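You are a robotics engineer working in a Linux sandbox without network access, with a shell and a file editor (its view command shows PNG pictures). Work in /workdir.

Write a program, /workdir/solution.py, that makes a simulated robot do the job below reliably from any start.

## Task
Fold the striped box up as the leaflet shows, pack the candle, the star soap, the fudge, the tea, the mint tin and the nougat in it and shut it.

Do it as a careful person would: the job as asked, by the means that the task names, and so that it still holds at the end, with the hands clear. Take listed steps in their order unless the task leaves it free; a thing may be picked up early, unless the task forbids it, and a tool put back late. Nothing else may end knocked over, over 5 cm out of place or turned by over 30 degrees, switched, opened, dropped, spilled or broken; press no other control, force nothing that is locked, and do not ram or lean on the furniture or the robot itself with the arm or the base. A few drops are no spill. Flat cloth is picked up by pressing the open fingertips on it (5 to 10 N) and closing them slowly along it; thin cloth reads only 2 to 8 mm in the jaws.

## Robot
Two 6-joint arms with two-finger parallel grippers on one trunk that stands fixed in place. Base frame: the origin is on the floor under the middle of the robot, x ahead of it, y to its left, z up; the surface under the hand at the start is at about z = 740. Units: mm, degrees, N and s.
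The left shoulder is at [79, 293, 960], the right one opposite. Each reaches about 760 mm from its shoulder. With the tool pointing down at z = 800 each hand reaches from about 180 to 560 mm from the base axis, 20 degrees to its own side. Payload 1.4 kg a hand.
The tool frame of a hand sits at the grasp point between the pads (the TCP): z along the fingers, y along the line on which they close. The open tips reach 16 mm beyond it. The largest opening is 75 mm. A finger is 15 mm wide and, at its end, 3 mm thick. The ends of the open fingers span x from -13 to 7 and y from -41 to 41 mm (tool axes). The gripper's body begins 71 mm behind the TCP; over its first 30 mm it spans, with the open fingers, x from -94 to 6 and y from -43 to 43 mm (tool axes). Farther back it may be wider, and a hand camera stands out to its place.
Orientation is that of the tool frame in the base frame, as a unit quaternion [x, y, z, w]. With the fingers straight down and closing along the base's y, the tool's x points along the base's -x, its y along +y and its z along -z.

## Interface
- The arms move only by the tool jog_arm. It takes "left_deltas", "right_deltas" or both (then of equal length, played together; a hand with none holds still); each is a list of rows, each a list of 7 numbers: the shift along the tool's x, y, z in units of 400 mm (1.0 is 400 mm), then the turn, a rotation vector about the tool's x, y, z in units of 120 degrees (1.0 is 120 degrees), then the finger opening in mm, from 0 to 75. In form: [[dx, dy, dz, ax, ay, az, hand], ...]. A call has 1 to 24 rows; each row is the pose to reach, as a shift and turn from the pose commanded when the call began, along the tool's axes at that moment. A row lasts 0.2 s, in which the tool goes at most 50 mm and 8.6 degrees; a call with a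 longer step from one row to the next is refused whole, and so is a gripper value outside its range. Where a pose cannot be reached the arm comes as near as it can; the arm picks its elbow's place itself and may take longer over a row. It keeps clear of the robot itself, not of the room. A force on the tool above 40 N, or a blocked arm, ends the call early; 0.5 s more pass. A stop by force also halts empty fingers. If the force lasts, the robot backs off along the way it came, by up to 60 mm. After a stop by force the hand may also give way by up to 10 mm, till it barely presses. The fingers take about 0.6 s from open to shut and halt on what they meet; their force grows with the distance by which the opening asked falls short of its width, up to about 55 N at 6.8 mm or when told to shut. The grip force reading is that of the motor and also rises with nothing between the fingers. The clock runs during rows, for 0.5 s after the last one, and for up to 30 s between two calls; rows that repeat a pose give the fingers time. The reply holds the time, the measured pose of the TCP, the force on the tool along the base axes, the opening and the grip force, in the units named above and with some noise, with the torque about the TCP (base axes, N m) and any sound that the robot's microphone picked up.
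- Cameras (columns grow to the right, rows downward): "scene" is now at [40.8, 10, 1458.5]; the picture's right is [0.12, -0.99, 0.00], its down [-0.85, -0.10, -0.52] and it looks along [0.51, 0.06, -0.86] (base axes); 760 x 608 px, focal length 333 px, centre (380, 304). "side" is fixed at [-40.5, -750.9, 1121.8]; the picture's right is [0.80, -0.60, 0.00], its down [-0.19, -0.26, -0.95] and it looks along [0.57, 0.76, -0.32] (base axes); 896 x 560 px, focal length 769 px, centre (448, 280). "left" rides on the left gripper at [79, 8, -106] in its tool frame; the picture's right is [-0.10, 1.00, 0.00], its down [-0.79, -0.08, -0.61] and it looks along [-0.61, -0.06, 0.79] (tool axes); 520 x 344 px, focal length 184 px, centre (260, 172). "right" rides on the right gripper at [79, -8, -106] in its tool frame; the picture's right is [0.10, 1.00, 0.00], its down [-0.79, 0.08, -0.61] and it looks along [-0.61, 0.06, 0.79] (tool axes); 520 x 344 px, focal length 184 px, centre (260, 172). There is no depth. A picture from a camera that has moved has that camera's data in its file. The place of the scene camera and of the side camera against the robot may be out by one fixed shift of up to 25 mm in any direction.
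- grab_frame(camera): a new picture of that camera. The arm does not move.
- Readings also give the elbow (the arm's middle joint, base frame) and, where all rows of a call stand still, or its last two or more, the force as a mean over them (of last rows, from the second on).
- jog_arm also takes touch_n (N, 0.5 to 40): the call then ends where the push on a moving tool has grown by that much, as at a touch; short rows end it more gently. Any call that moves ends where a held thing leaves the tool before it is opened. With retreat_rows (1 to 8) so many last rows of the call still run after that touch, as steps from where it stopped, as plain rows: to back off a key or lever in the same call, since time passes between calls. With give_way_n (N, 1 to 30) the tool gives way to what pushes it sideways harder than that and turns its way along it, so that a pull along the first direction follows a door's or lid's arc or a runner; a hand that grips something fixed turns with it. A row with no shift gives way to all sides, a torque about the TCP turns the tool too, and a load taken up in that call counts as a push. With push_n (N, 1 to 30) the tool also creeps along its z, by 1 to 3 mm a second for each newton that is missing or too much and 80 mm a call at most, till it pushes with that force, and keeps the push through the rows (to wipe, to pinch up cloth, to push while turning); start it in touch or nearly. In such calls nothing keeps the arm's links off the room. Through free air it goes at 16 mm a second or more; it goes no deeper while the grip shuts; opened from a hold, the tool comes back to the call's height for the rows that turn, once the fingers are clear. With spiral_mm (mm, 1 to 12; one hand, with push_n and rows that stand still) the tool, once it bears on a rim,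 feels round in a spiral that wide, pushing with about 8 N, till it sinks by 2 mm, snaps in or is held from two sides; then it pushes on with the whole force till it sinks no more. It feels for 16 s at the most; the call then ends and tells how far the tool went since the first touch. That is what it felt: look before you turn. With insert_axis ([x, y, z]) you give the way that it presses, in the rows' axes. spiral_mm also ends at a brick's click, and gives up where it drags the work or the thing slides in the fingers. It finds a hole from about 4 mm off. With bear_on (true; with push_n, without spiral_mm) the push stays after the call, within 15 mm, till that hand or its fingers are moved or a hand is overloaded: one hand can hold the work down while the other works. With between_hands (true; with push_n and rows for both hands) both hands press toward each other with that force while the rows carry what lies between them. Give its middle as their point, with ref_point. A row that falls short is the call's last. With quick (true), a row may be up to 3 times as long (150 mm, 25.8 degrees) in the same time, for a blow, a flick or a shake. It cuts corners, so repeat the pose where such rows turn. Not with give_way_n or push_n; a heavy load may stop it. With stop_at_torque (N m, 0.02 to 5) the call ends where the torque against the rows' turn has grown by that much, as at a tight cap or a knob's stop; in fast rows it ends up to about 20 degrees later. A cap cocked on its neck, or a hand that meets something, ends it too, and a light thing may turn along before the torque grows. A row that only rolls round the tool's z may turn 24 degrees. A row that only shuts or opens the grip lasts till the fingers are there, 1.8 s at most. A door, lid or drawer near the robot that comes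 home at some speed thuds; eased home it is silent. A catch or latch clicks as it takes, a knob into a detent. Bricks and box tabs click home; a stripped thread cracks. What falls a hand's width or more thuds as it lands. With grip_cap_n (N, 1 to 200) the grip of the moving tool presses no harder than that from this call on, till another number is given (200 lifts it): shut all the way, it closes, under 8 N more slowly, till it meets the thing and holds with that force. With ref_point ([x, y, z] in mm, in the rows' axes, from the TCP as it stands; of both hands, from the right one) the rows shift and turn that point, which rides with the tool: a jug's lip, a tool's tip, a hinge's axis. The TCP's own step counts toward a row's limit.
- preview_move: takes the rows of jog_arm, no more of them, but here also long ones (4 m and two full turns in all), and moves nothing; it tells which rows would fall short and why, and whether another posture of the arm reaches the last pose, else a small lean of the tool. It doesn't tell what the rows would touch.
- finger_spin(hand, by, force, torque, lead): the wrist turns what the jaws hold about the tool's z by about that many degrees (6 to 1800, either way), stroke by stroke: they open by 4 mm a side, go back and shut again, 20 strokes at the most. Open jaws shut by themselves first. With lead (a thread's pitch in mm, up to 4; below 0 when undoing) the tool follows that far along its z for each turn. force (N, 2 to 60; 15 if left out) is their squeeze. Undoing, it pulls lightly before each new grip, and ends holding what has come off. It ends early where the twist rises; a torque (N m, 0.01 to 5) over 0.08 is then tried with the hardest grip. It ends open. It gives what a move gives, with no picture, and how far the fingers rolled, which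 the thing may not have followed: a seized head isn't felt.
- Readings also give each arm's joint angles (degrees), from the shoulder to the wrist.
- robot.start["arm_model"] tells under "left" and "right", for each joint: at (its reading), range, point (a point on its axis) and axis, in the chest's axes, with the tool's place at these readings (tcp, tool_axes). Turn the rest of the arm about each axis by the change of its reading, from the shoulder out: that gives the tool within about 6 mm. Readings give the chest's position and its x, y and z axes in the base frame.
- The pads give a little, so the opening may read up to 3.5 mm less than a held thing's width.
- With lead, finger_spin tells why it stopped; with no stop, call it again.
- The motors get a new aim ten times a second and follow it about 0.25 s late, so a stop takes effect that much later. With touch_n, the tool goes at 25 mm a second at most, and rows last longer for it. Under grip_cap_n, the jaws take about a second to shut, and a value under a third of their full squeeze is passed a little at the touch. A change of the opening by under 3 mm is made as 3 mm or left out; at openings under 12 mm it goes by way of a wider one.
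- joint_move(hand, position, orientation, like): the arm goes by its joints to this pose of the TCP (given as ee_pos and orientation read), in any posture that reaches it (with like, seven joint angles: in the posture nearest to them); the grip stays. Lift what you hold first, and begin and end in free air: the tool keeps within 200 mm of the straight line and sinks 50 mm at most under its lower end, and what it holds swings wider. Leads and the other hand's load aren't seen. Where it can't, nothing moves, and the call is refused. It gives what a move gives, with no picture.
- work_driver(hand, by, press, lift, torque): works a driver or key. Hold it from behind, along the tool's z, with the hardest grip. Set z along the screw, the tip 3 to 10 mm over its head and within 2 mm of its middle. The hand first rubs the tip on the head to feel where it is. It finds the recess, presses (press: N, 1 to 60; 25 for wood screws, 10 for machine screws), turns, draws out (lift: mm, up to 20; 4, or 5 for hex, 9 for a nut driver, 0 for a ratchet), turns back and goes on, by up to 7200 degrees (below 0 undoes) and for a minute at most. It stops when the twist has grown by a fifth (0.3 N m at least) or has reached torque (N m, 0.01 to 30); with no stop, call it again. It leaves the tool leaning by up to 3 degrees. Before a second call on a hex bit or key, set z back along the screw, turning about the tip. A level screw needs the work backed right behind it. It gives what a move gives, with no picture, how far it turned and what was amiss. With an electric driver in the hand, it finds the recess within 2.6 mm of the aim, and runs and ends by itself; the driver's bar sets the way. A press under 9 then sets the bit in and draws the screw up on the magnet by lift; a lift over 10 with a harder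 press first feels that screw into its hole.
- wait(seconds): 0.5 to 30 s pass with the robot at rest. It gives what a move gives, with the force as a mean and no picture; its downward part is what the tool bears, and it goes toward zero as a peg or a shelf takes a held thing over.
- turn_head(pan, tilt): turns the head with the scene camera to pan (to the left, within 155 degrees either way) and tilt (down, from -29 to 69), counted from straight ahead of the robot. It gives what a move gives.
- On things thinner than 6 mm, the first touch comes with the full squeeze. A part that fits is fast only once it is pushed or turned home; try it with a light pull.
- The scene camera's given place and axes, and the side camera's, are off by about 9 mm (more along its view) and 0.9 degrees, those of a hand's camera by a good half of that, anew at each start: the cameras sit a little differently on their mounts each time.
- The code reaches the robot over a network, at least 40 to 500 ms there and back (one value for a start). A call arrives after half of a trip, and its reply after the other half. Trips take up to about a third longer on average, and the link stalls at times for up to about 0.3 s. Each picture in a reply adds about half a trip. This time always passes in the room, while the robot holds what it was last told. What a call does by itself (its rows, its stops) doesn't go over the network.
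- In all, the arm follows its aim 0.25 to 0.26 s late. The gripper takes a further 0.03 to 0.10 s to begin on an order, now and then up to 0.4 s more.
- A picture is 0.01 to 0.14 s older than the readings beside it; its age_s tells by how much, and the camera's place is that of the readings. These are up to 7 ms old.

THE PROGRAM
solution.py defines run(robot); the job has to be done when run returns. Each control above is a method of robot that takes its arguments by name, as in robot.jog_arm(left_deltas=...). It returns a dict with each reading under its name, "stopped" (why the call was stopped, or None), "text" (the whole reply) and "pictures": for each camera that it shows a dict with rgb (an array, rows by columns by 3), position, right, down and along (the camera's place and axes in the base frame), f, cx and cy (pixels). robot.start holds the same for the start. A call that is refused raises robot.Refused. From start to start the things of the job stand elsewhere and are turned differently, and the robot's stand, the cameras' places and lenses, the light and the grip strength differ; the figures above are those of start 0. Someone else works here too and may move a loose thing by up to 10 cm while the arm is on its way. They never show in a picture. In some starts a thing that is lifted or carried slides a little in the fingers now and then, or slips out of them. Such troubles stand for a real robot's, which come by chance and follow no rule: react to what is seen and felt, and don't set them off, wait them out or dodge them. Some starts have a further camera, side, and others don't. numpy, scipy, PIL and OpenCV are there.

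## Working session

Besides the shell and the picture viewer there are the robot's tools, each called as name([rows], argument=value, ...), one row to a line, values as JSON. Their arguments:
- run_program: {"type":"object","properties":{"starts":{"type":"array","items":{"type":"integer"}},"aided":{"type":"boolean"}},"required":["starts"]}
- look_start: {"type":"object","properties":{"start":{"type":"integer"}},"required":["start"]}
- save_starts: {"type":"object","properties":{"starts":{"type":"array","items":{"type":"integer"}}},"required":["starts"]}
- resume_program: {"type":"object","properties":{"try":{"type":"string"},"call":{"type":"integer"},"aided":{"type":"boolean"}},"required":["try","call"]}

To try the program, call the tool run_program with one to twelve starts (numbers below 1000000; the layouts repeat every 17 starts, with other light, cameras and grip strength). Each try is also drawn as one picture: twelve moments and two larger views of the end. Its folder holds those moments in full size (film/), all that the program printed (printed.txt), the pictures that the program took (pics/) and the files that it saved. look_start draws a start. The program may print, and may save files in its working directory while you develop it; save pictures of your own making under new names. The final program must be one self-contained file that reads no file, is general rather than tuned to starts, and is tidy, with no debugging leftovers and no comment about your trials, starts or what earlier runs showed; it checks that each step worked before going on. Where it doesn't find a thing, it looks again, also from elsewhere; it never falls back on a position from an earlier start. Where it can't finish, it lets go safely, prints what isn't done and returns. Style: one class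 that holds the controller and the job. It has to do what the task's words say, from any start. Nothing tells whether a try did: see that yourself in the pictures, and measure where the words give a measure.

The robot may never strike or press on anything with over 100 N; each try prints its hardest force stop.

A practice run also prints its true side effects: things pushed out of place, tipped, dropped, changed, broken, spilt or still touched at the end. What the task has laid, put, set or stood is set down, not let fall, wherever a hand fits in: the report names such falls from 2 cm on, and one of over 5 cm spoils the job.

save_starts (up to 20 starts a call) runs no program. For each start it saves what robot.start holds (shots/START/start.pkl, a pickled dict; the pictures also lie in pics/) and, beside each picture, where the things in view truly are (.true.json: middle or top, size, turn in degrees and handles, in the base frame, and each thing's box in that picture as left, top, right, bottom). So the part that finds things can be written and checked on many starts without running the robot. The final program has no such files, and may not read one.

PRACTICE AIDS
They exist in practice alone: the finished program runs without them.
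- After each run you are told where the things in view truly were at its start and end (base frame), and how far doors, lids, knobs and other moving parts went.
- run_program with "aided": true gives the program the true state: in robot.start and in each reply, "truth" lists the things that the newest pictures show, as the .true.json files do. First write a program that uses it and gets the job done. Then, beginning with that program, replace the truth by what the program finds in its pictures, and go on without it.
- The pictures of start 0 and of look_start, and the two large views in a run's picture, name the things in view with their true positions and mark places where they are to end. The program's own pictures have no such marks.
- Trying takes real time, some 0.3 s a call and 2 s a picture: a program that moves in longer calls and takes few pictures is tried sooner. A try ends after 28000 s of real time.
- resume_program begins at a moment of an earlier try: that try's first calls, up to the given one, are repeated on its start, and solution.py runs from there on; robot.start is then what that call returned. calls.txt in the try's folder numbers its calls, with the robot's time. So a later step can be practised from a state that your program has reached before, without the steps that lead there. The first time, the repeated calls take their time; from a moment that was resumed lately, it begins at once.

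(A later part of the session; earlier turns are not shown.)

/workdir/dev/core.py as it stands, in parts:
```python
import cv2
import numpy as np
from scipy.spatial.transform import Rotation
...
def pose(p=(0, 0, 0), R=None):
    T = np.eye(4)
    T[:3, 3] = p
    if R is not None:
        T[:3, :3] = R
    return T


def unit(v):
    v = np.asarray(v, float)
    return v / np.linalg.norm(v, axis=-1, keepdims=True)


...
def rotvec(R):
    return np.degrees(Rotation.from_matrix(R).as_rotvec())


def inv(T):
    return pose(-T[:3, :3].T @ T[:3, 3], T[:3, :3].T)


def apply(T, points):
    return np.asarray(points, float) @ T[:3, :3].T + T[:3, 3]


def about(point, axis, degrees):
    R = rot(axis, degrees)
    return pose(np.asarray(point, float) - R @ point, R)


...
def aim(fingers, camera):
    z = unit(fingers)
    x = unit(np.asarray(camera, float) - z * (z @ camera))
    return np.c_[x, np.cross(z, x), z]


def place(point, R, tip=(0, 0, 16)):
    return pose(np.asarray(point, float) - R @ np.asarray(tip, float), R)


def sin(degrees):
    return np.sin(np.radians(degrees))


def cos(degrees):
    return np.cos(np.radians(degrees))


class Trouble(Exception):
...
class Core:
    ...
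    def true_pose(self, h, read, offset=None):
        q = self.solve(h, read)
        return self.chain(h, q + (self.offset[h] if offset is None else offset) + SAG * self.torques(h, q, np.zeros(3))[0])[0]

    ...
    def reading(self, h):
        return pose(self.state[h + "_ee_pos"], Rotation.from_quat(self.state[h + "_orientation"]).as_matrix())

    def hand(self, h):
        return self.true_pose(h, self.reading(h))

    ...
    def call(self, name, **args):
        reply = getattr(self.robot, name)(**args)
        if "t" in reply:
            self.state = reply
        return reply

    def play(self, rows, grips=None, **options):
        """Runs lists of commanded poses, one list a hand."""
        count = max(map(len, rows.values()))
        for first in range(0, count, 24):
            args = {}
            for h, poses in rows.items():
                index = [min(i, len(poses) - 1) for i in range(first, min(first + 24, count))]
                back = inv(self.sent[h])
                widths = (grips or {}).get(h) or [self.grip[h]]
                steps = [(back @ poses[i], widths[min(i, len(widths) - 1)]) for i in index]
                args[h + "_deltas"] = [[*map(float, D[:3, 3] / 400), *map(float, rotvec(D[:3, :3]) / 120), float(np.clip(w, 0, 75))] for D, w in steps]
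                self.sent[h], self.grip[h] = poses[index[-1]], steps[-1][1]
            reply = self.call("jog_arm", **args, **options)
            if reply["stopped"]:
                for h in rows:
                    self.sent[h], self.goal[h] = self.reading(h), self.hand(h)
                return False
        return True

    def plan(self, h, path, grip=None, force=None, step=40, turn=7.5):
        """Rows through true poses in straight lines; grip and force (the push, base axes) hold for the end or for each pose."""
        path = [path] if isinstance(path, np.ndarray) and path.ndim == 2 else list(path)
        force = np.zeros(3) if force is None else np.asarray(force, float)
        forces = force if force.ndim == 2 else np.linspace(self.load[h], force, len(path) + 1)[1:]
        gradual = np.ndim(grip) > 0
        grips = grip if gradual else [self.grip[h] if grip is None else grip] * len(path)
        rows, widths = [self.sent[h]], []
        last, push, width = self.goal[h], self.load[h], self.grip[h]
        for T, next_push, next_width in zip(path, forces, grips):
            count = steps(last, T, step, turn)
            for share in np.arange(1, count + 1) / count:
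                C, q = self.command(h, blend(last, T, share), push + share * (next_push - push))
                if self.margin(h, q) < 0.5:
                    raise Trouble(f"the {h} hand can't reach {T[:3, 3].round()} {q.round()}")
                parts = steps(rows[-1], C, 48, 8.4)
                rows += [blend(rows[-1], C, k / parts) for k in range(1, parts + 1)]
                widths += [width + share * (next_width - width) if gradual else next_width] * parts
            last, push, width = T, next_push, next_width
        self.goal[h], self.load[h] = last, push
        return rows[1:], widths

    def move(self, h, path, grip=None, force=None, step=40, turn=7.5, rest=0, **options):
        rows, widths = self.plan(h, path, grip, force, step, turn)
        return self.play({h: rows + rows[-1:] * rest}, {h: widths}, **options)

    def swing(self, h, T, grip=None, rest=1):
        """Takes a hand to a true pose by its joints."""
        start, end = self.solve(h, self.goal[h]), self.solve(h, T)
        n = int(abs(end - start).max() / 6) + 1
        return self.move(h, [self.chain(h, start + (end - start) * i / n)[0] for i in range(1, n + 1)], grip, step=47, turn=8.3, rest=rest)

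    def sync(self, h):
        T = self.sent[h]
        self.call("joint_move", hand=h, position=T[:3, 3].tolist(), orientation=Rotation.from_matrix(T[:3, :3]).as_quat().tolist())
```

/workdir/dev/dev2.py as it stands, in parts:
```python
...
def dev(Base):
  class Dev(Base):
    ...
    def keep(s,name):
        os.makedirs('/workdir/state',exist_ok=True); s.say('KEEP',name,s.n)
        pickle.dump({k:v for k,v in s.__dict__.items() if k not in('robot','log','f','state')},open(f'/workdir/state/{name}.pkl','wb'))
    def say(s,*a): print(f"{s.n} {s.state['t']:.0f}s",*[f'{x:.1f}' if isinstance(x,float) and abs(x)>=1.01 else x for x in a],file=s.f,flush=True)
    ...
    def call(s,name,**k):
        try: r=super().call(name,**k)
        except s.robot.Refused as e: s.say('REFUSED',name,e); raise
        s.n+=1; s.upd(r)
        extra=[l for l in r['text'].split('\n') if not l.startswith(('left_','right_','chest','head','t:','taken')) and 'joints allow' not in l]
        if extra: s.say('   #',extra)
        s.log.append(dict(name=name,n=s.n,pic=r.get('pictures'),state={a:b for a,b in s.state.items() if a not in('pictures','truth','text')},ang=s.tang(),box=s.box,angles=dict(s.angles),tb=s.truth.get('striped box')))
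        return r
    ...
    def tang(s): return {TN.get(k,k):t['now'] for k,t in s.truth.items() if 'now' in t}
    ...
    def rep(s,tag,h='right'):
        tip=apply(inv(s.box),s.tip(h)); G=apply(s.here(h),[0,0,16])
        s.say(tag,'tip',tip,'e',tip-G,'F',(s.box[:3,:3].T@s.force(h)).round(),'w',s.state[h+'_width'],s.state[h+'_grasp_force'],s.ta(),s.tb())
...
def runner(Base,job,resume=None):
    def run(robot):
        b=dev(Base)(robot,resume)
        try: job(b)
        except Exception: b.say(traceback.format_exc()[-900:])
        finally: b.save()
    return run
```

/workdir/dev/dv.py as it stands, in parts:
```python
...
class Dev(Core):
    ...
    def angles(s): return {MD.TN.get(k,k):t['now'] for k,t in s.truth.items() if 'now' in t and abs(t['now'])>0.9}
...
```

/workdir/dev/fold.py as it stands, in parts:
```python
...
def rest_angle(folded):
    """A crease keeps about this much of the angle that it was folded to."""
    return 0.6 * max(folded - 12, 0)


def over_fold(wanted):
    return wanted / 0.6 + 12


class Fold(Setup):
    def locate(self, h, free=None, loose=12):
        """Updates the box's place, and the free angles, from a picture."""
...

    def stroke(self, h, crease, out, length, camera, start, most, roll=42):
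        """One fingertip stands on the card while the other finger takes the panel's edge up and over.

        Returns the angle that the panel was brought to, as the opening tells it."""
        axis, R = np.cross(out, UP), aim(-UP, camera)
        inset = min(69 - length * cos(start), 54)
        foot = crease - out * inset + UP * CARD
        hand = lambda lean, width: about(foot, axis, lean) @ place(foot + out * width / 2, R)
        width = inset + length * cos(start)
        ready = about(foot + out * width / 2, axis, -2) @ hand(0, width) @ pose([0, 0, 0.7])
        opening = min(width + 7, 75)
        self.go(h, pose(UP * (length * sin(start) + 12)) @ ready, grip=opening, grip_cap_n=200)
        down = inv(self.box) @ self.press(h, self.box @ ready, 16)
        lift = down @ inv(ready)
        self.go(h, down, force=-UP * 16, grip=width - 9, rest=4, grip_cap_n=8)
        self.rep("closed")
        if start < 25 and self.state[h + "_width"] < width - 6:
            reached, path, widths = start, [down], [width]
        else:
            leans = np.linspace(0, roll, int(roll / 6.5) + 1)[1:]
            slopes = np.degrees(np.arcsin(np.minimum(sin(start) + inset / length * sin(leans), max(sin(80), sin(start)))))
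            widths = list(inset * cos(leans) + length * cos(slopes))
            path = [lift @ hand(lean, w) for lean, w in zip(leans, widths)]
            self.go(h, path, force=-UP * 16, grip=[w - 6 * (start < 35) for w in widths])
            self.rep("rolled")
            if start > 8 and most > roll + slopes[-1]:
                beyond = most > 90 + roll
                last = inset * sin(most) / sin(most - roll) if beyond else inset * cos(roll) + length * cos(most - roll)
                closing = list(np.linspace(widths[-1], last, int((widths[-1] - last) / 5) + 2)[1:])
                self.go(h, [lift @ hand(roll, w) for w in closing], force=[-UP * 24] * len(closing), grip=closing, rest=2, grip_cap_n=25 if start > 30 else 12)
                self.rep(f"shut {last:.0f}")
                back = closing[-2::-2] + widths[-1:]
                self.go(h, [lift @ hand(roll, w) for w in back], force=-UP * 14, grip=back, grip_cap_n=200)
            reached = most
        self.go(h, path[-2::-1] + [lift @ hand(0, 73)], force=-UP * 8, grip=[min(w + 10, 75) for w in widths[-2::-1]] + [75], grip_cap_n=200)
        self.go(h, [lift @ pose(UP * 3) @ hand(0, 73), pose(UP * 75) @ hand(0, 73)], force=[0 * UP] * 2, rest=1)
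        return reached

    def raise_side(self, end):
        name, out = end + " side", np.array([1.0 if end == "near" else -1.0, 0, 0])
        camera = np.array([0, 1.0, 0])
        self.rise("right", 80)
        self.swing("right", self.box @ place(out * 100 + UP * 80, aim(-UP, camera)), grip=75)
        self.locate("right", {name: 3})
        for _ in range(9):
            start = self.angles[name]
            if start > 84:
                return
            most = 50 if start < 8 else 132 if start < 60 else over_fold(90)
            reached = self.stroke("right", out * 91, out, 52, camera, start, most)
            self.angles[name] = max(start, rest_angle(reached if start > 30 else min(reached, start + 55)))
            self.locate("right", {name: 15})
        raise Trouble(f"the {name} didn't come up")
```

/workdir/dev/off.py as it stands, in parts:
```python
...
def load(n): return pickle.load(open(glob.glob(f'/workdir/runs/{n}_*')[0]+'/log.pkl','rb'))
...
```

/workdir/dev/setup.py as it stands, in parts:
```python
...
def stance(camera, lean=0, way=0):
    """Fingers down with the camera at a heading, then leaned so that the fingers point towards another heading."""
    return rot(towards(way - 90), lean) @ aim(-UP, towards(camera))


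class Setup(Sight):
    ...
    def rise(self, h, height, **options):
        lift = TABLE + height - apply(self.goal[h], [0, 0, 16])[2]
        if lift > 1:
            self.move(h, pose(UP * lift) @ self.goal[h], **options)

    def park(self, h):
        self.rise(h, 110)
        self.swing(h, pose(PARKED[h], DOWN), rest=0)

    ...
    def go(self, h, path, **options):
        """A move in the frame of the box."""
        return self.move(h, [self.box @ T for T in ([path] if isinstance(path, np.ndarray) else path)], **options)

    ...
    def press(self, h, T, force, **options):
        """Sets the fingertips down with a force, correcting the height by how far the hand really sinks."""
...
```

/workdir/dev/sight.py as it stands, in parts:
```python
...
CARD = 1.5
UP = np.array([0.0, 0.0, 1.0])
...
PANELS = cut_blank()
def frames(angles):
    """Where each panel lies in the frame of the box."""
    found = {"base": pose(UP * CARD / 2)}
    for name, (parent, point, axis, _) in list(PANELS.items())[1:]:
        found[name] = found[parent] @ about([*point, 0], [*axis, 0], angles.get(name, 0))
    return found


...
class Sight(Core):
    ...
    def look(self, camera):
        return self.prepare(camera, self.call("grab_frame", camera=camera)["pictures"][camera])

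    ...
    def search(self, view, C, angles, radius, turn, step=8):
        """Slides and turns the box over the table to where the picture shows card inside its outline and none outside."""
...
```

```bash
cd /workdir; cut -c1-200 runs/021*/log.txt
```

```text
19 54s square [ 331.9 -250.2  740. ] 171.6 [ 382. -256.  740.] 207.0
27 71s drag {'left': array([   0. , -151.6,    0. ]), 'right': array([  0. , 276.6,   0. ])}
34 85s square [ 378.3 -255.6  740. ] 175.6 [ 382. -256.  740.] 207.0
43 108s drag {'left': array([   0. , -151.6,    0. ]), 'right': array([  0. , 276.6,   0. ])}
50 122s square [ 380.9 -254.   740. ] 177.3 [ 382. -256.  740.] 207.0
76 220s [ -0.1  -1.5   1.9   0.5   0.5  -0.7   5.4  -0.   -2.8  -0.3   0.1   0.4  -0.8  -1.5   1.3   2.   -1.4   1.9  -2.4  -1.2  -2.8   0.4   0.3   0.6   8.9  35.4 -11.7   0.6   0.7   0.5] [ 377.5 -1
76 220s KEEP a 76
80 233s   see right 0.99 129 [-0.9 -0.6  0.4] -0.0 far side 0>-1~2 (0.0)
84 243s closed tip [-107.6    0.3   -1.4] e [ 0.9  0.3 -2.2] F [-3. -2. 17.] w 70.9 8.8  [393 -194 0 y177 t0]
85 245s rolled tip [-91.8   0.8  19.5] e [ 5.8  0.8 -3.2] F [ 7. -0. 24.] w 59.0 0.0 fs=5 [394 -194 0 y177 t0]
88 249s   see right 0.99 125 [-2.4 -0.2  0.8] -0.1 far side 23>4~3 (4.6)
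92 260s closed tip [-107.    -1.3   -1.2] e [ 1.3 -1.3 -2. ] F [ 1.  0. 15.] w 70.6 5.7 fs=5 [395 -194 0 y177 t0]
93 262s rolled tip [-94.2  -0.9  19.2] e [ 2.8 -0.9 -3.2] F [ 0. -0. 14.] w 56.2 1.9 fs=58 [392 -194 0 y178 t0]
96 265s   see right 0.99 123 [2.7 0.  0.7] 0.2 far side 23>25~2 (26.3)
100 276s closed tip [-102.7   -0.4   -0.9] e [ 0.9 -0.4 -1.7] F [-4. -1. 17.] w 68.4 8.6 fs=26 [393 -194 0 y178 t0]
101 278s rolled tip [-85.9   0.   16. ] e [ 3.   0.  -3.3] F [ 1.  1. 15.] w 47.5 0.0 fs=91 [393 -194 0 y178 t0]
102 281s shut 16 tip [-72.6  -0.8   3.5] e [ 2.6 -0.8 -3.5] F [-2.  1. 17.] w 16.6 0.1 fs=128 [394 -194 0 y178 t0]
106 286s   see right 0.99 102 [-0.8 -1.3  0.5] 0.2 far side 41>64~2 (65.5)
110 293s closed tip [-76.1   1.7  -0.8] e [ 2.9  1.7 -1.6] F [ 1. -1. 17.] w 59.8 2.1 fs=76 [398 -194 0 y178 t0]
111 295s rolled tip [-58.7   1.2  14.4] e [ 1.9  1.2 -1.7] F [ 5.  1. 22.] w 41.0 0.0 fs=128 [399 -194 0 y178 t0]
112 298s shut 17 tip [-51.   -1.4   5.7] e [-0.3 -1.4 -1.4] F [-5.  1. 14.] w 17.6 6.3 ffe=-27 fs=154 fbe=-28 [398 -194 0 y178 t0]
116 302s   see right 0.81 93 [-1.3 -1.1  0.8] 0.1 far side 90>79~2 (80.6)
120 310s closed tip [-65.3   1.6  -0.9] e [ 3.7  1.6 -1.7] F [ 0. -1. 18.] w 58.3 5.4 ffe=-12 fs=90 fbe=-12 [397 -193 0 y178 t0]
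121 312s rolled tip [-50.8   1.1  16.6] e [ 4.5  1.1 -1.3] F [ 3.  0. 17.] w 47.2 0.0 ffe=-12 fs=127 fbe=-12 [398 -193 0 y178 t0]
122 316s    # ['stopped in row 8 (right hand): the held thing left the tool; the commanded pose is now the measured one']
122 316s shut 19 tip [-51.3  -1.4  15.2] e [ 0. -0. -0.] F [-1.  1. 17.] w 19.1 1.0 ffe=-27 fs=149 fbe=-27 [396 -192 0 y178 t0]
126 321s   see right 0.78 82 [ 3.2 -3.8  0.2] 0.6 far side 90>83~2 (86.0)
128 325s    # ['stops so far: 1, the hardest at 53 N', 'stopped in row 5 (right hand): the force on the tool passed its limit at 53 N (the readings are from after the stop); the commanded pose is now 
129 326s    # ['stops so far: 2, the hardest at 53 N', 'stopped in row 3 (right hand): the force on the tool passed its limit at 44 N (the readings are from after the stop); the commanded pose is now 
130 328s    # ['stops so far: 2, the hardest at 53 N']
131 329s    # ['stops so far: 2, the hardest at 53 N']
132 330s    # ['stops so far: 2, the hardest at 53 N']
133 332s    # ['stops so far: 2, the hardest at 53 N']
133 332s closed tip [-56.6  -7.2   6.6] e [ 10.7  -7.2 -12.7] F [1. 0. 1.] w 51.8 0.1 ffe=-12 fs=71 fbe=-13 [353 -195 1 y-176 t0]
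134 334s    # ['stops so far: 2, the hardest at 53 N']
134 334s rolled tip [-30.6  -2.8  16.9] e [ 23.7  -2.8 -18.7] F [ 4. -0. 13.] w 47.9 0.2 ffe=-16 fs=103 fbe=-16 [348 -196 0 y-176 t0]
135 336s    # ['stops so far: 2, the hardest at 53 N']
135 336s shut 19 tip [-21.4  -3.7   7. ] e [ 22.8  -3.7 -19.5] F [ 3.  0. 16.] w 18.0 0.7 ffe=-21 fs=146 fbe=-21 [350 -196 0 y-176 t0]
136 338s    # ['stops so far: 2, the hardest at 53 N']
137 340s    # ['stops so far: 2, the hardest at 53 N']
138 341s    # ['stops so far: 2, the hardest at 53 N']
139 341s   see right 0.61 58 [49.1 -0.5 -0.4] 5.7 far side 90>81~1 (86.1)
140 343s    # ['stops so far: 2, the hardest at 53 N']
141 345s    # ['stops so far: 2, the hardest at 53 N']
142 346s    # ['stops so far: 2, the hardest at 53 N']
143 347s    # ['stops so far: 2, the hardest at 53 N']
144 354s    # ['stops so far: 2, the hardest at 53 N']
144 354s closed tip [-67.4  -4.2   0.7] e [ 0.5 -4.2 -2. ] F [-2.  0. 15.] w 57.6 6.6 ffe=-23 fs=101 fbe=-23 [349 -196 0 y-176 t0]
145 356s    # ['stops so far: 2, the hardest at 53 N']
145 356s rolled tip [-49.9  -6.1  17. ] e [ 4.8 -6.1 -2.4] F [-2.  2. 12.] w 46.1 0.1 ffe=-22 fs=128 fbe=-22 [346 -195 0 y-175 t0]
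146 358s    # ['stops so far: 2, the hardest at 53 N', 'stopped in row 7 (right hand): the held thing left the tool; the commanded pose is now the measured one']
146 358s shut 19 tip [-47.6  -7.3  15.3] e [ 0. -0. -0.] F [-1.  1.  4.] w 18.7 1.1 ffe=-32 fs=151 fbe=-32 [342 -194 0 y-175 t0]
147 360s    # ['stops so far: 2, the hardest at 53 N']
148 362s    # ['stops so far: 2, the hardest at 53 N']
149 364s    # ['stops so far: 2, the hardest at 53 N']
150 364s   see right 0.64 70 [-5.  -4.9  0.1] 3.8 far side 90>97~1 (87.9)
150 364s KEEP b 150
151 365s    # ['stops so far: 2, the hardest at 53 N']
152 368s    # ['stops so far: 2, the hardest at 53 N']
153 368s   see right 0.49 44 [-0.9 -4.3  0.7] -0.2 near side 0>0~3 (0.4)
154 369s    # ["right hand out of reach, approached as far as the arm can: row 1 (row 1: the arm would meet the robot's body; short by 9.0 mm and 0.0 degrees)", 'stops so far: 2, the hardest at 53 N']
155 370s    # ["right hand out of reach, approached as far as the arm can: row 1 (row 1: the arm would meet the robot's body; short by 13.0 mm and 0.0 degrees)", 'stops so far: 2, the hardest at 53 N'
156 371s    # ["right hand out of reach, approached as far as the arm can: row 1 (row 1: the arm would meet the robot's body; short by 9.0 mm and 2.0 degrees)", 'stops so far: 2, the hardest at 53 N']
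157 373s    # ['stops so far: 2, the hardest at 53 N']
158 374s    # ['stops so far: 2, the hardest at 53 N']
159 375s    # ['stops so far: 2, the hardest at 53 N']
160 377s    # ['stops so far: 2, the hardest at 53 N']
160 377s closed tip [ 99.2  -1.2 258.7] e [-9.3 -1.2 50.3] F [ 1.  0. -0.] w 60.1 0.0 ffe=-28 fs=88 fbe=-28 [343 -195 0 y-175 t0]
161 379s    # ['stops so far: 2, the hardest at 53 N']
162 381s    # ['stops so far: 2, the hardest at 53 N']
163 381s   see right 0.56 53 [ 0.4 -1.9  0.7] -0.9 near side 0>3~7 (0.4)
164 383s    # ['stops so far: 2, the hardest at 53 N']
165 384s    # ['stops so far: 2, the hardest at 53 N']
166 385s    # ['stops so far: 2, the hardest at 53 N']
167 386s    # ['stops so far: 2, the hardest at 53 N']
168 387s    # ['stops so far: 2, the hardest at 53 N']
169 389s    # ['stops so far: 2, the hardest at 53 N']
170 391s    # ['stops so far: 2, the hardest at 53 N']
170 391s closed tip [ 99.9  -3.7 264.8] e [-8.6 -3.7 50.5] F [-0.  1. -0.] w 60.1 0.1 ffe=-28 fs=88 fbe=-28 [343 -195 0 y-175 t0]
171 392s    # ['stops so far: 2, the hardest at 53 N']
172 394s    # ['stops so far: 2, the hardest at 53 N']
173 394s   see right 0.56 54 [-0.3 -2.1  0.6] -0.8 near side 0>-0~7 (0.4)
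174 396s    # ['stops so far: 2, the hardest at 53 N']
175 397s    # ['stops so far: 2, the hardest at 53 N']
176 398s    # ['stops so far: 2, the hardest at 53 N']
177 399s    # ['stops so far: 2, the hardest at 53 N']
178 400s    # ['stops so far: 2, the hardest at 53 N']
179 402s    # ['stops so far: 2, the hardest at 53 N']
180 404s    # ['stops so far: 2, the hardest at 53 N']
180 404s closed tip [ 99.1  -4.3 270.6] e [-9.4 -4.3 50.3] F [ 1.  1. -1.] w 60.5 0.0 ffe=-28 fs=88 fbe=-28 [343 -195 0 y-175 t0]
181 405s    # ['right hand out of reach, approached as far as the arm can: row 1 (row 1: joint 4 at its end (1 is at the shoulder); short by 4.0 mm and 1.0 degrees)', 'stops so far: 2, the hardest at 
182 406s    # ['right hand out of reach, approached as far as the arm can: row 1 (row 1: joint 4 at its end (1 is at the shoulder); short by 5.0 mm and 1.0 degrees)', 'stops so far: 2, the hardest at 
183 406s   see right 0.79 78 [-1.6 -0.4  0.4] -1.0 near side 0>6~11 (0.4)
184 408s    # ['stops so far: 2, the hardest at 53 N']
185 409s    # ['stops so far: 2, the hardest at 53 N']
186 410s    # ['stops so far: 2, the hardest at 53 N']
187 412s    # ['right hand out of reach, approached as far as the arm can: row 3 (row 3: joint 4 at its end (1 is at the shoulder); short by 32.0 mm and 0.0 degrees)', 'stops so far: 2, the hardest at
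188 412s    # ['right hand out of reach, approached as far as the arm can: row 1 (row 1: joint 4 at its end (1 is at the shoulder); short by 27.0 mm and 0.0 degrees)', 'stops so far: 2, the hardest at
189 415s    # ['stops so far: 2, the hardest at 53 N']
189 415s closed tip [100.3  -5.4 277.9] e [-7.9 -5.4 -2.3] F [-0. -0.  0.] w 60.1 0.0 ffe=-28 fs=88 fbe=-28 [343 -195 0 y-175 t0]
190 416s    # ['right hand out of reach, approached as far as the arm can: row 1 (row 1: joint 4 at its end (1 is at the shoulder); short by 5.0 mm and 1.0 degrees)', 'stops so far: 2, the hardest at 
190 416s ne 68, in stroke
    self.go(h, [lift @ pose(UP * 3) @ hand(0, 73), pose(UP * 75) @ hand(0, 73)], force=[0 * UP] * 2, rest=1)
    ~~~~~~~^^^^^^^^^^^^^^^^^^^^^^^^^^^^^^^^^^^^^^^^^^^^^^^^^^^^^^^^^^^^^^^^^^^^^^^^^^^^^^^^^^^^^^^^^^^^^^^^^
  File "/workdir/dev/setup.py", line 105, in go
    return self.move(h, [self.box @ T for T in ([path] if isinstance(path, np.ndarray) else path)], **options)
           ~~~~~~~~~^^^^^^^^^^^^^^^^^^^^^^^^^^^^^^^^^^^^^^^^^^^^^^^^^^^^^^^^^^^^^^^^^^^^^^^^^^^^^^^^^^^^^^^^^^
  File "/workdir/dev/core.py", line 218, in move
    rows, widths = self.plan(h, path, grip, force, step, turn)
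                   ~~~~~~~~~^^^^^^^^^^^^^^^^^^^^^^^^^^^^^^^^^^
  File "/workdir/dev/core.py", line 209, in plan
    raise Trouble(f"the {h} hand can't reach {T[:3, 3].round()} {q.round()}")
core.Trouble: the right hand can't reach [ 226. -206. 1040.] [ 41. -10. 100.  88.  91. -58.]
```

```bash
cd /workdir; python3 - <<'E'
s=open('dev/core.py').read()
a=s.index("    def play(self"); b=s.index("    def plan(")
s=s[:a]+'''    def play(self, rows, grips=None, carrying=False, **options):
        """Runs lists of commanded poses, one list a hand. Raises Trouble where they are cut short."""
        first, count = 0, max(map(len, rows.values()))
        while first < count:
            batch, args = range(first, min(first + 24, count)), {}
            for h, poses in rows.items():
                widths = (grips or {}).get(h) or [self.grip[h]]
                targets = [(poses[min(i, len(poses) - 1)], widths[min(i, len(widths) - 1)]) for i in batch]
                deltas = [(inv(self.sent[h]) @ T, width) for T, width in targets]
                args[h + "_deltas"] = [[*map(float, D[:3, 3] / 400), *map(float, rotvec(D[:3, :3]) / 120), float(np.clip(w, 0, 75))] for D, w in deltas]
            reply = self.call("jog_arm", **args, **options)
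            why = reply["stopped"] or next((line for line in reply["text"].splitlines() if "out of reach" in line or "blocked" in line), None)
            for h, poses in rows.items():
                widths = (grips or {}).get(h) or [self.grip[h]]
                self.sent[h], self.grip[h] = self.reading(h) if why else poses[min(batch[-1], len(poses) - 1)], widths[min(batch[-1], len(widths) - 1)]
            if not why:
                first = batch[-1] + 1
            elif "held thing left" in why and not carrying:
                first += max(int(re.search(r"row (\\d+)", reply["text"]).group(1)) - 1, 1)
                first = min(first, count - 1)
            else:
                for h in rows:
                    self.sync(h)
                    self.goal[h], self.load[h], self.grip[h] = self.true_pose(h, self.sent[h]), np.zeros(3), self.state[h + "_width"]
                raise Trouble(why)

'''+s[b:]
s=s.replace("import cv2\n","import re\n\nimport cv2\n")
open('dev/core.py','w').write(s)
s=open('dev/dev2.py').read()
s=s.replace("'taken'))","'taken','stops so far'))").replace("s.say('   #',extra)","s.say('   #',str(extra)[:150])").replace("[-900:]","[-500:]")
open('dev/dev2.py','w').write(s)
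s=open('dev/fold.py').read()
a=s.index("        width = inset + length * cos(start)"); b=s.index('        self.rep("closed")')
s=s[:a]+'''        width = inset + length * cos(start)
        opening = min(width + 14, 75)
        tilted = lambda w: about(foot + out * w / 2, axis, -2 * (start < 8)) @ hand(0, w) @ pose([0, 0, 0.7])
        ready = tilted(width if start < 25 else opening - 5)
        self.go(h, pose(UP * (length * sin(start) + 12)) @ ready, grip=opening, grip_cap_n=200)
        lift = inv(self.box) @ self.press(h, self.box @ ready, 16) @ inv(ready)
        down = lift @ tilted(width)
        self.go(h, down, force=-UP * 16, grip=width - (9 if start < 35 else 2), rest=4 if start < 35 else 1, grip_cap_n=8)
'''+s[b:]
s=s.replace("start, most, roll=42)","start, most, roll=42, dwell=2)").replace("grip=closing, rest=2","grip=closing, rest=dwell")
open('dev/fold.py','w').write(s)
E
cat > solution.py <<'E'
import sys; sys.path.insert(0,'/workdir/dev')
from dev2 import *
from fold import *
def job(b):
    name,out,camera='far side',np.array([-1.,0,0]),np.array([0,1.,0])
    b.rise("right", 80); b.swing("right", b.box @ place(out * 100 + UP * 80, aim(-UP, camera)), grip=75); b.locate('right')
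    dw=[1,10,40,120]
    for i in range(8):
        start=b.angles[name]
        b.stroke('right',out*91,out,52,camera,start,50 if start<8 else 130,dwell=dw.pop(0) if start>24 else 1)
        b.angles[name]=b.tang()[name]; b.locate('right',{name:10})
        if not dw: break
    b.call('wait',seconds=30); b.rep('waited')
run=runner(Fold,job,'a')
E
```

```text
(no output)
```

resume_program(try="runs/021_start12", call=76, aided=true)

```text
start 12: the program ran to its end; ended at 396 s after 71 calls; force stops 0; side effects: none; picture: runs/022_start12/film.png
truly, at the start (base frame, mm): striped box middle [349.0, -190.0, 741.0], turned 172.0 degrees; candle middle [415.0, 219.0, 759.0], turned 26.0 degrees; striped box inside top [349.0, -192.0, 742.0], turned 172.0 degrees; star soap middle [479.0, 247.0, 758.0], turned 13.0 degrees; fudge middle [444.0, 144.0, 758.0], turned 109.0 degrees; tea middle [509.0, 170.0, 759.0], turned 28.0 degrees; mint tin middle [474.0, 70.0, 758.0], turned 10.0 degrees; nougat middle [539.0, 96.0, 758.0], turned 116.0 degrees; striped box front wall middle [363.0, -96.0, 741.0], turned to -0.0 degrees (shut 90.0, open 0.0); striped box wall top middle [367.0, -68.0, 741.0], turned to -0.0 degrees (shut 90.0, open 0.0); striped box inner wall middle [371.0, -40.0, 741.0], turned to -0.0 degrees (shut 90.0, open 0.0); striped box right front ear middle [248.0, -78.0, 741.0], turned to -0.0 degrees (shut 90.0, open 0.0); striped box right side middle [233.0, -173.0, 741.0], turned to -0.0 degrees (shut 90.0, open 0.0); treats board middle [477.0, 157.0, 744.0], turned 22.0 degrees; striped box left front ear middle [479.0, -112.0, 741.0], turned to -0.0 degrees (shut 90.0, open 0.0); striped box left side middle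 [465.0, -207.0, 741.0], turned to -0.0 degrees (shut 90.0, open 0.0)
truly, at the end (base frame, mm): striped box middle [397.0, -193.0, 741.0], turned 178.0 degrees; candle middle [415.0, 219.0, 759.0], turned 26.0 degrees; striped box inside top [397.0, -195.0, 742.0], turned 178.0 degrees; star soap middle [479.0, 247.0, 758.0], turned 13.0 degrees; fudge middle [444.0, 144.0, 758.0], turned 109.0 degrees; tea middle [509.0, 170.0, 759.0], turned 28.0 degrees; mint tin middle [474.0, 70.0, 758.0], turned 10.0 degrees; nougat middle [539.0, 96.0, 758.0], turned 116.0 degrees; striped box left side middle [493.0, -197.0, 767.0], turned to 78.6 degrees (shut 90.0, open 0.0); striped box left back ear middle [489.0, -292.0, 766.0], turned to -0.1 degrees (shut 90.0, open 0.0); striped box left front ear middle [496.0, -100.0, 766.0], turned to -0.2 degrees (shut 90.0, open 0.0); striped box front wall middle [400.0, -98.0, 741.0], turned to 0.2 degrees (shut 90.0, open 0.0); striped box back wall middle [393.0, -289.0, 741.0], turned to 0.0 degrees (shut 90.0, open 0.0); striped box wall top middle [401.0, -69.0, 741.0], turned to -0.1 degrees (shut 90.0, open 0.0); striped box inner wall middle [402.0, -41.0, 741.0], turned to 0.1 degrees (shut 90.0, open 0.0); striped box right side middle [280.0, -189.0, 741.0], turned to 0.2 degrees (shut 90.0, open 0.0)
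truly, parts that move: striped box front wall turns from 90 (shut) to 0 (open) degrees: -0 at the start, -0 to 0.2 on the way, 0.2 at the end; striped box wall top turns from 90 (shut) to 0 (open) degrees: -0 at the start, -0.2 to -0 on the way, -0.1 at the end; striped box inner wall turns from 90 (shut) to 0 (open) degrees: -0 at the start, -0 to 0.2 on the way, 0.1 at the end; striped box right front ear turns from 90 (shut) to 0 (open) degrees: -0 at the start, -0 to -0 on the way, 0 at the end; striped box right side turns from 90 (shut) to 0 (open) degrees: -0 at the start, -0 to 0.2 on the way, 0.2 at the end; striped box left front ear turns from 90 (shut) to 0 (open) degrees: -0 at the start, -0.2 to 0.1 on the way, -0.2 at the end; striped box left side turns from 90 (shut) to 0 (open) degrees: -0 at the start, -0 to 133.9 on the way, 78.6 at the end; striped box back wall turns from 90 (shut) to 0 (open) degrees: -0 at the start, -0 to 0.1 on the way, 0 at the end
```

```bash
cd /workdir; cut -c1-200 runs/022*/log.txt | grep -v -e closed
```

```text
80 228s   see right 0.98 126 [-0.5 -0.6  0.2] -0.2
85 240s rolled tip [-91.5   0.2  19.3] e [ 6.   0.2 -3.4] F [ 5. -0. 21.] w 57.6 0.0 fs=7 [394 -194 0 y177 t0]
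88 244s   see right 0.98 124 [-3.4 -0.8  0.8] 0.2 far side 7>6~3 (6.6)
93 257s rolled tip [-93.4  -1.2  18.9] e [ 3.3 -1.2 -3.3] F [ 1. -0. 15.] w 55.8 2.5 fs=61 [392 -194 0 y178 t0]
96 260s   see right 1.00 113 [2.3 0.9 0.8] 0.1 far side 28>28~2 (28.1)
102 274s rolled tip [-84.3   0.1  16.9] e [ 2.6  0.1 -3.1] F [-3.  1. 11.] w 47.5 0.1 fs=89 [391 -194 0 y178 t0]
103 276s shut 19 tip [-71.4  -0.7   3.8] e [ 3.7 -0.7 -5.5] F [-3.  3. 18.] w 17.6 0.1 fs=125 [391 -194 0 y178 t0]
107 281s   see right 0.99 106 [ 4.4 -3.   0.8] 0.5 far side 63>63~2 (63.3)
113 291s rolled tip [-57.1  -1.   14.8] e [ 4.5 -1.  -3.3] F [ 9. -1. 24.] w 42.5 0.0 fs=125 [390 -193 0 y178 t0]
114 294s shut 35 tip [-53.   -0.5   9.3] e [ 6.  -0.5 -6.3] F [ 6. -1. 26.] w 35.3 0.1 fs=133 [391 -193 0 y178 t0]
118 298s   see right 0.99 113 [-2.6  0.4  0.7] 0.1 far side 74>74~2 (74.0)
124 307s rolled tip [-49.6  -0.2  16.4] e [ 5.7 -0.2 -3.2] F [ 8. -0. 23.] w 46.8 0.0 fs=127 [393 -193 0 y178 t0]
126 317s shut 42 tip [-46.    0.1  11.4] e [ 6.6  0.1 -5.8] F [ 5. -0. 26.] w 41.0 0.1 fs=133 [394 -193 0 y178 t0]
130 322s   see right 0.98 119 [-2.7  0.6  0.7] -0.1 far side 78>77~2 (77.8)
136 331s rolled tip [-50.3   0.8  17.1] e [ 4.9  0.8 -2.9] F [ 8. -1. 26.] w 49.0 0.1 fs=124 [395 -193 0 y178 t0]
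142 360s shut 42 tip [-46.1   0.8  12.6] e [ 6.5  0.8 -4.9] F [ 4. -0. 24.] w 40.3 0.0 fs=134 [396 -193 0 y178 t0]
146 364s   see right 0.98 116 [-2.5  0.2  0.6] -0.2 far side 79>78~1 (78.6)
147 395s waited tip [-71.    0.8  74. ] e [-0.   1.  -2.5] F [-1. -1. -1.] w 73.1 0.1 fs=79 [397 -193 0 y178 t0]
```

```bash
cd /workdir; python3 - <<'E'
s=open('dev/fold.py').read()
s=s.replace("return 0.6 * max(folded - 12, 0)","return 0.65 * max(folded - 13, 0)").replace("return wanted / 0.6 + 12","return wanted / 0.65 + 13")
s=s.replace("roll=42, dwell=2)","roll=42)").replace("grip=closing, rest=dwell","grip=closing, rest=16 if most > 100 else 2")
s=s.replace('''        self.rep("closed")\n''','').replace('''            self.rep("rolled")\n''','')
a=s.index("    def raise_side(")
s=s[:a]+'''    def approach(self, h, T, height, **options):
        """Brings a hand above a pose in the frame of the box, by way of a safe height."""
        self.rise(h, height)
        self.swing(h, self.box @ pose(UP * max(height - apply(T, [0, 0, 16])[2], 0)) @ T, **options)

    def hold_down(self, h, spot, R, force):
        T = place([*spot, CARD], R)
        self.approach(h, T, 70, grip=0, rest=0)
        self.go(h, pose(UP * 12) @ T)
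        self.press(h, self.box @ T, force)

    def let_up(self, h):
        T = self.goal[h]
        self.move(h, [pose(UP * 3) @ T, pose(UP * 70) @ T], force=[0 * UP] * 2)

    def settle(self, h, tries=3, **options):
        """Pushes on till the soft arm has really got to where it was sent."""
        for _ in range(tries):
            miss = (self.goal[h][:3, 3] - self.hand(h)[:3, 3]) * [1, 1, 0]
            if np.linalg.norm(miss) < 1.5:
                break
            self.move(h, self.goal[h], force=self.load[h] + 0.3 * np.clip(miss, -10, 10), rest=1, **options)

    def raise_side(self, end):
        name, out = end + " side", np.array([1.0 if end == "near" else -1.0, 0, 0])
        camera = np.array([0, 1.0, 0])
        self.approach("right", place(out * 100, aim(-UP, camera)), 80, grip=75)
        self.locate("right", {name: 3})
        for _ in range(9):
            start = self.angles[name]
            if start > 77:
                return
            most = 50 if start < 4 else 132 if start < 55 else 139
            reached = self.stroke("right", out * 91, out, 52, camera, start, most)
            self.angles[name] = max(start, rest_angle(reached if start > 24 else min(reached, start + 50)))
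            self.locate("right", {name: 15})
        raise Trouble(f"the {name} didn't come up")

    def sweep_ear(self, name, most, R):
        """The shut right hand pushes an ear round its upright crease."""
        _, (_, crease), _, _ = PANELS[name]
        u = 125 if name.startswith("near") else -125
        section = np.array([(x, y, 0) for x in (-19, 6) for y in (-9, 9)]) @ R.T
        path, forces = [], []
        for angle in np.linspace(self.angles[name] - 25, most, 14):
            ear = frames({**self.angles, name: angle})[name]
            spot, inward = apply(ear, [u, crease + 30 * np.sign(crease), 0]), unit(ear[:3, 2] * [1, 1, 0])
            along = np.cross(inward, UP)
            touch = np.average(section, 0, np.exp(section @ inward / 4))
            path.append(place(spot - inward * ((section @ inward).max() + CARD / 2) - along * (touch @ along), R))
            forces.append(self.box[:3, :3] @ inward * 0.012 * max(angle, 0))
        self.approach("right", path[0], 70, grip=0, rest=0)
        self.go("right", path[0], step=15)
        self.go("right", path[1:], force=forces[1:], rest=2)
        self.rep("swept")
        self.settle("right")
        self.call("wait", seconds=3)
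        self.rep("settled")
        self.look("side")
        back = 8 - int(self.angles[name] > 30) * 3
        self.go("right", path[:back - 4:-1], force=0 * UP)
        self.rise("right", 75, rest=1)

    def fold_ears(self, which, wanted, least):
        for end in ("far", "near"):
            name = f"{end} {which} ear"
            R = aim(-UP, [1, 0, 0])
            for _ in range(4):
                self.sweep_ear(name, over_fold(wanted), R)
                self.angles[name] = wanted
                self.locate("right", {name: 20, end + " side": 4}, loose=4)
                if self.angles[name] > least:
                    break
            else:
                raise Trouble(f"the {name} didn't fold in")

    def front_ears(self):
        self.hold_down("left", (0, -160), stance(0, 40, 90), 18)
        self.fold_ears("front", 80, 68)
        self.let_up("left")
        self.park("left")
E
cat > solution.py <<'E'
import sys; sys.path.insert(0,'/workdir/dev')
from dev2 import *
from fold import *
def job(b):
    b.raise_side('far'); b.keep('b'); b.raise_side('near'); b.keep('c'); b.front_ears(); b.keep('d'); b.look('scene')
run=runner(Fold,job,'a')
E
open('dev/fold.py','w').write(s)
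E
cat > /tmp/fix.py <<'E'
E
echo
```

```text
  File "<stdin>", line 6
    s=s[:a]+'''    def approach(self, h, T, height, **options):
            ^
SyntaxError: unterminated triple-quoted string literal (detected at line 86)
bash: syntax error near unexpected token `'dev/fold.py','w''
bash: `open('dev/fold.py','w').write(s)'
```

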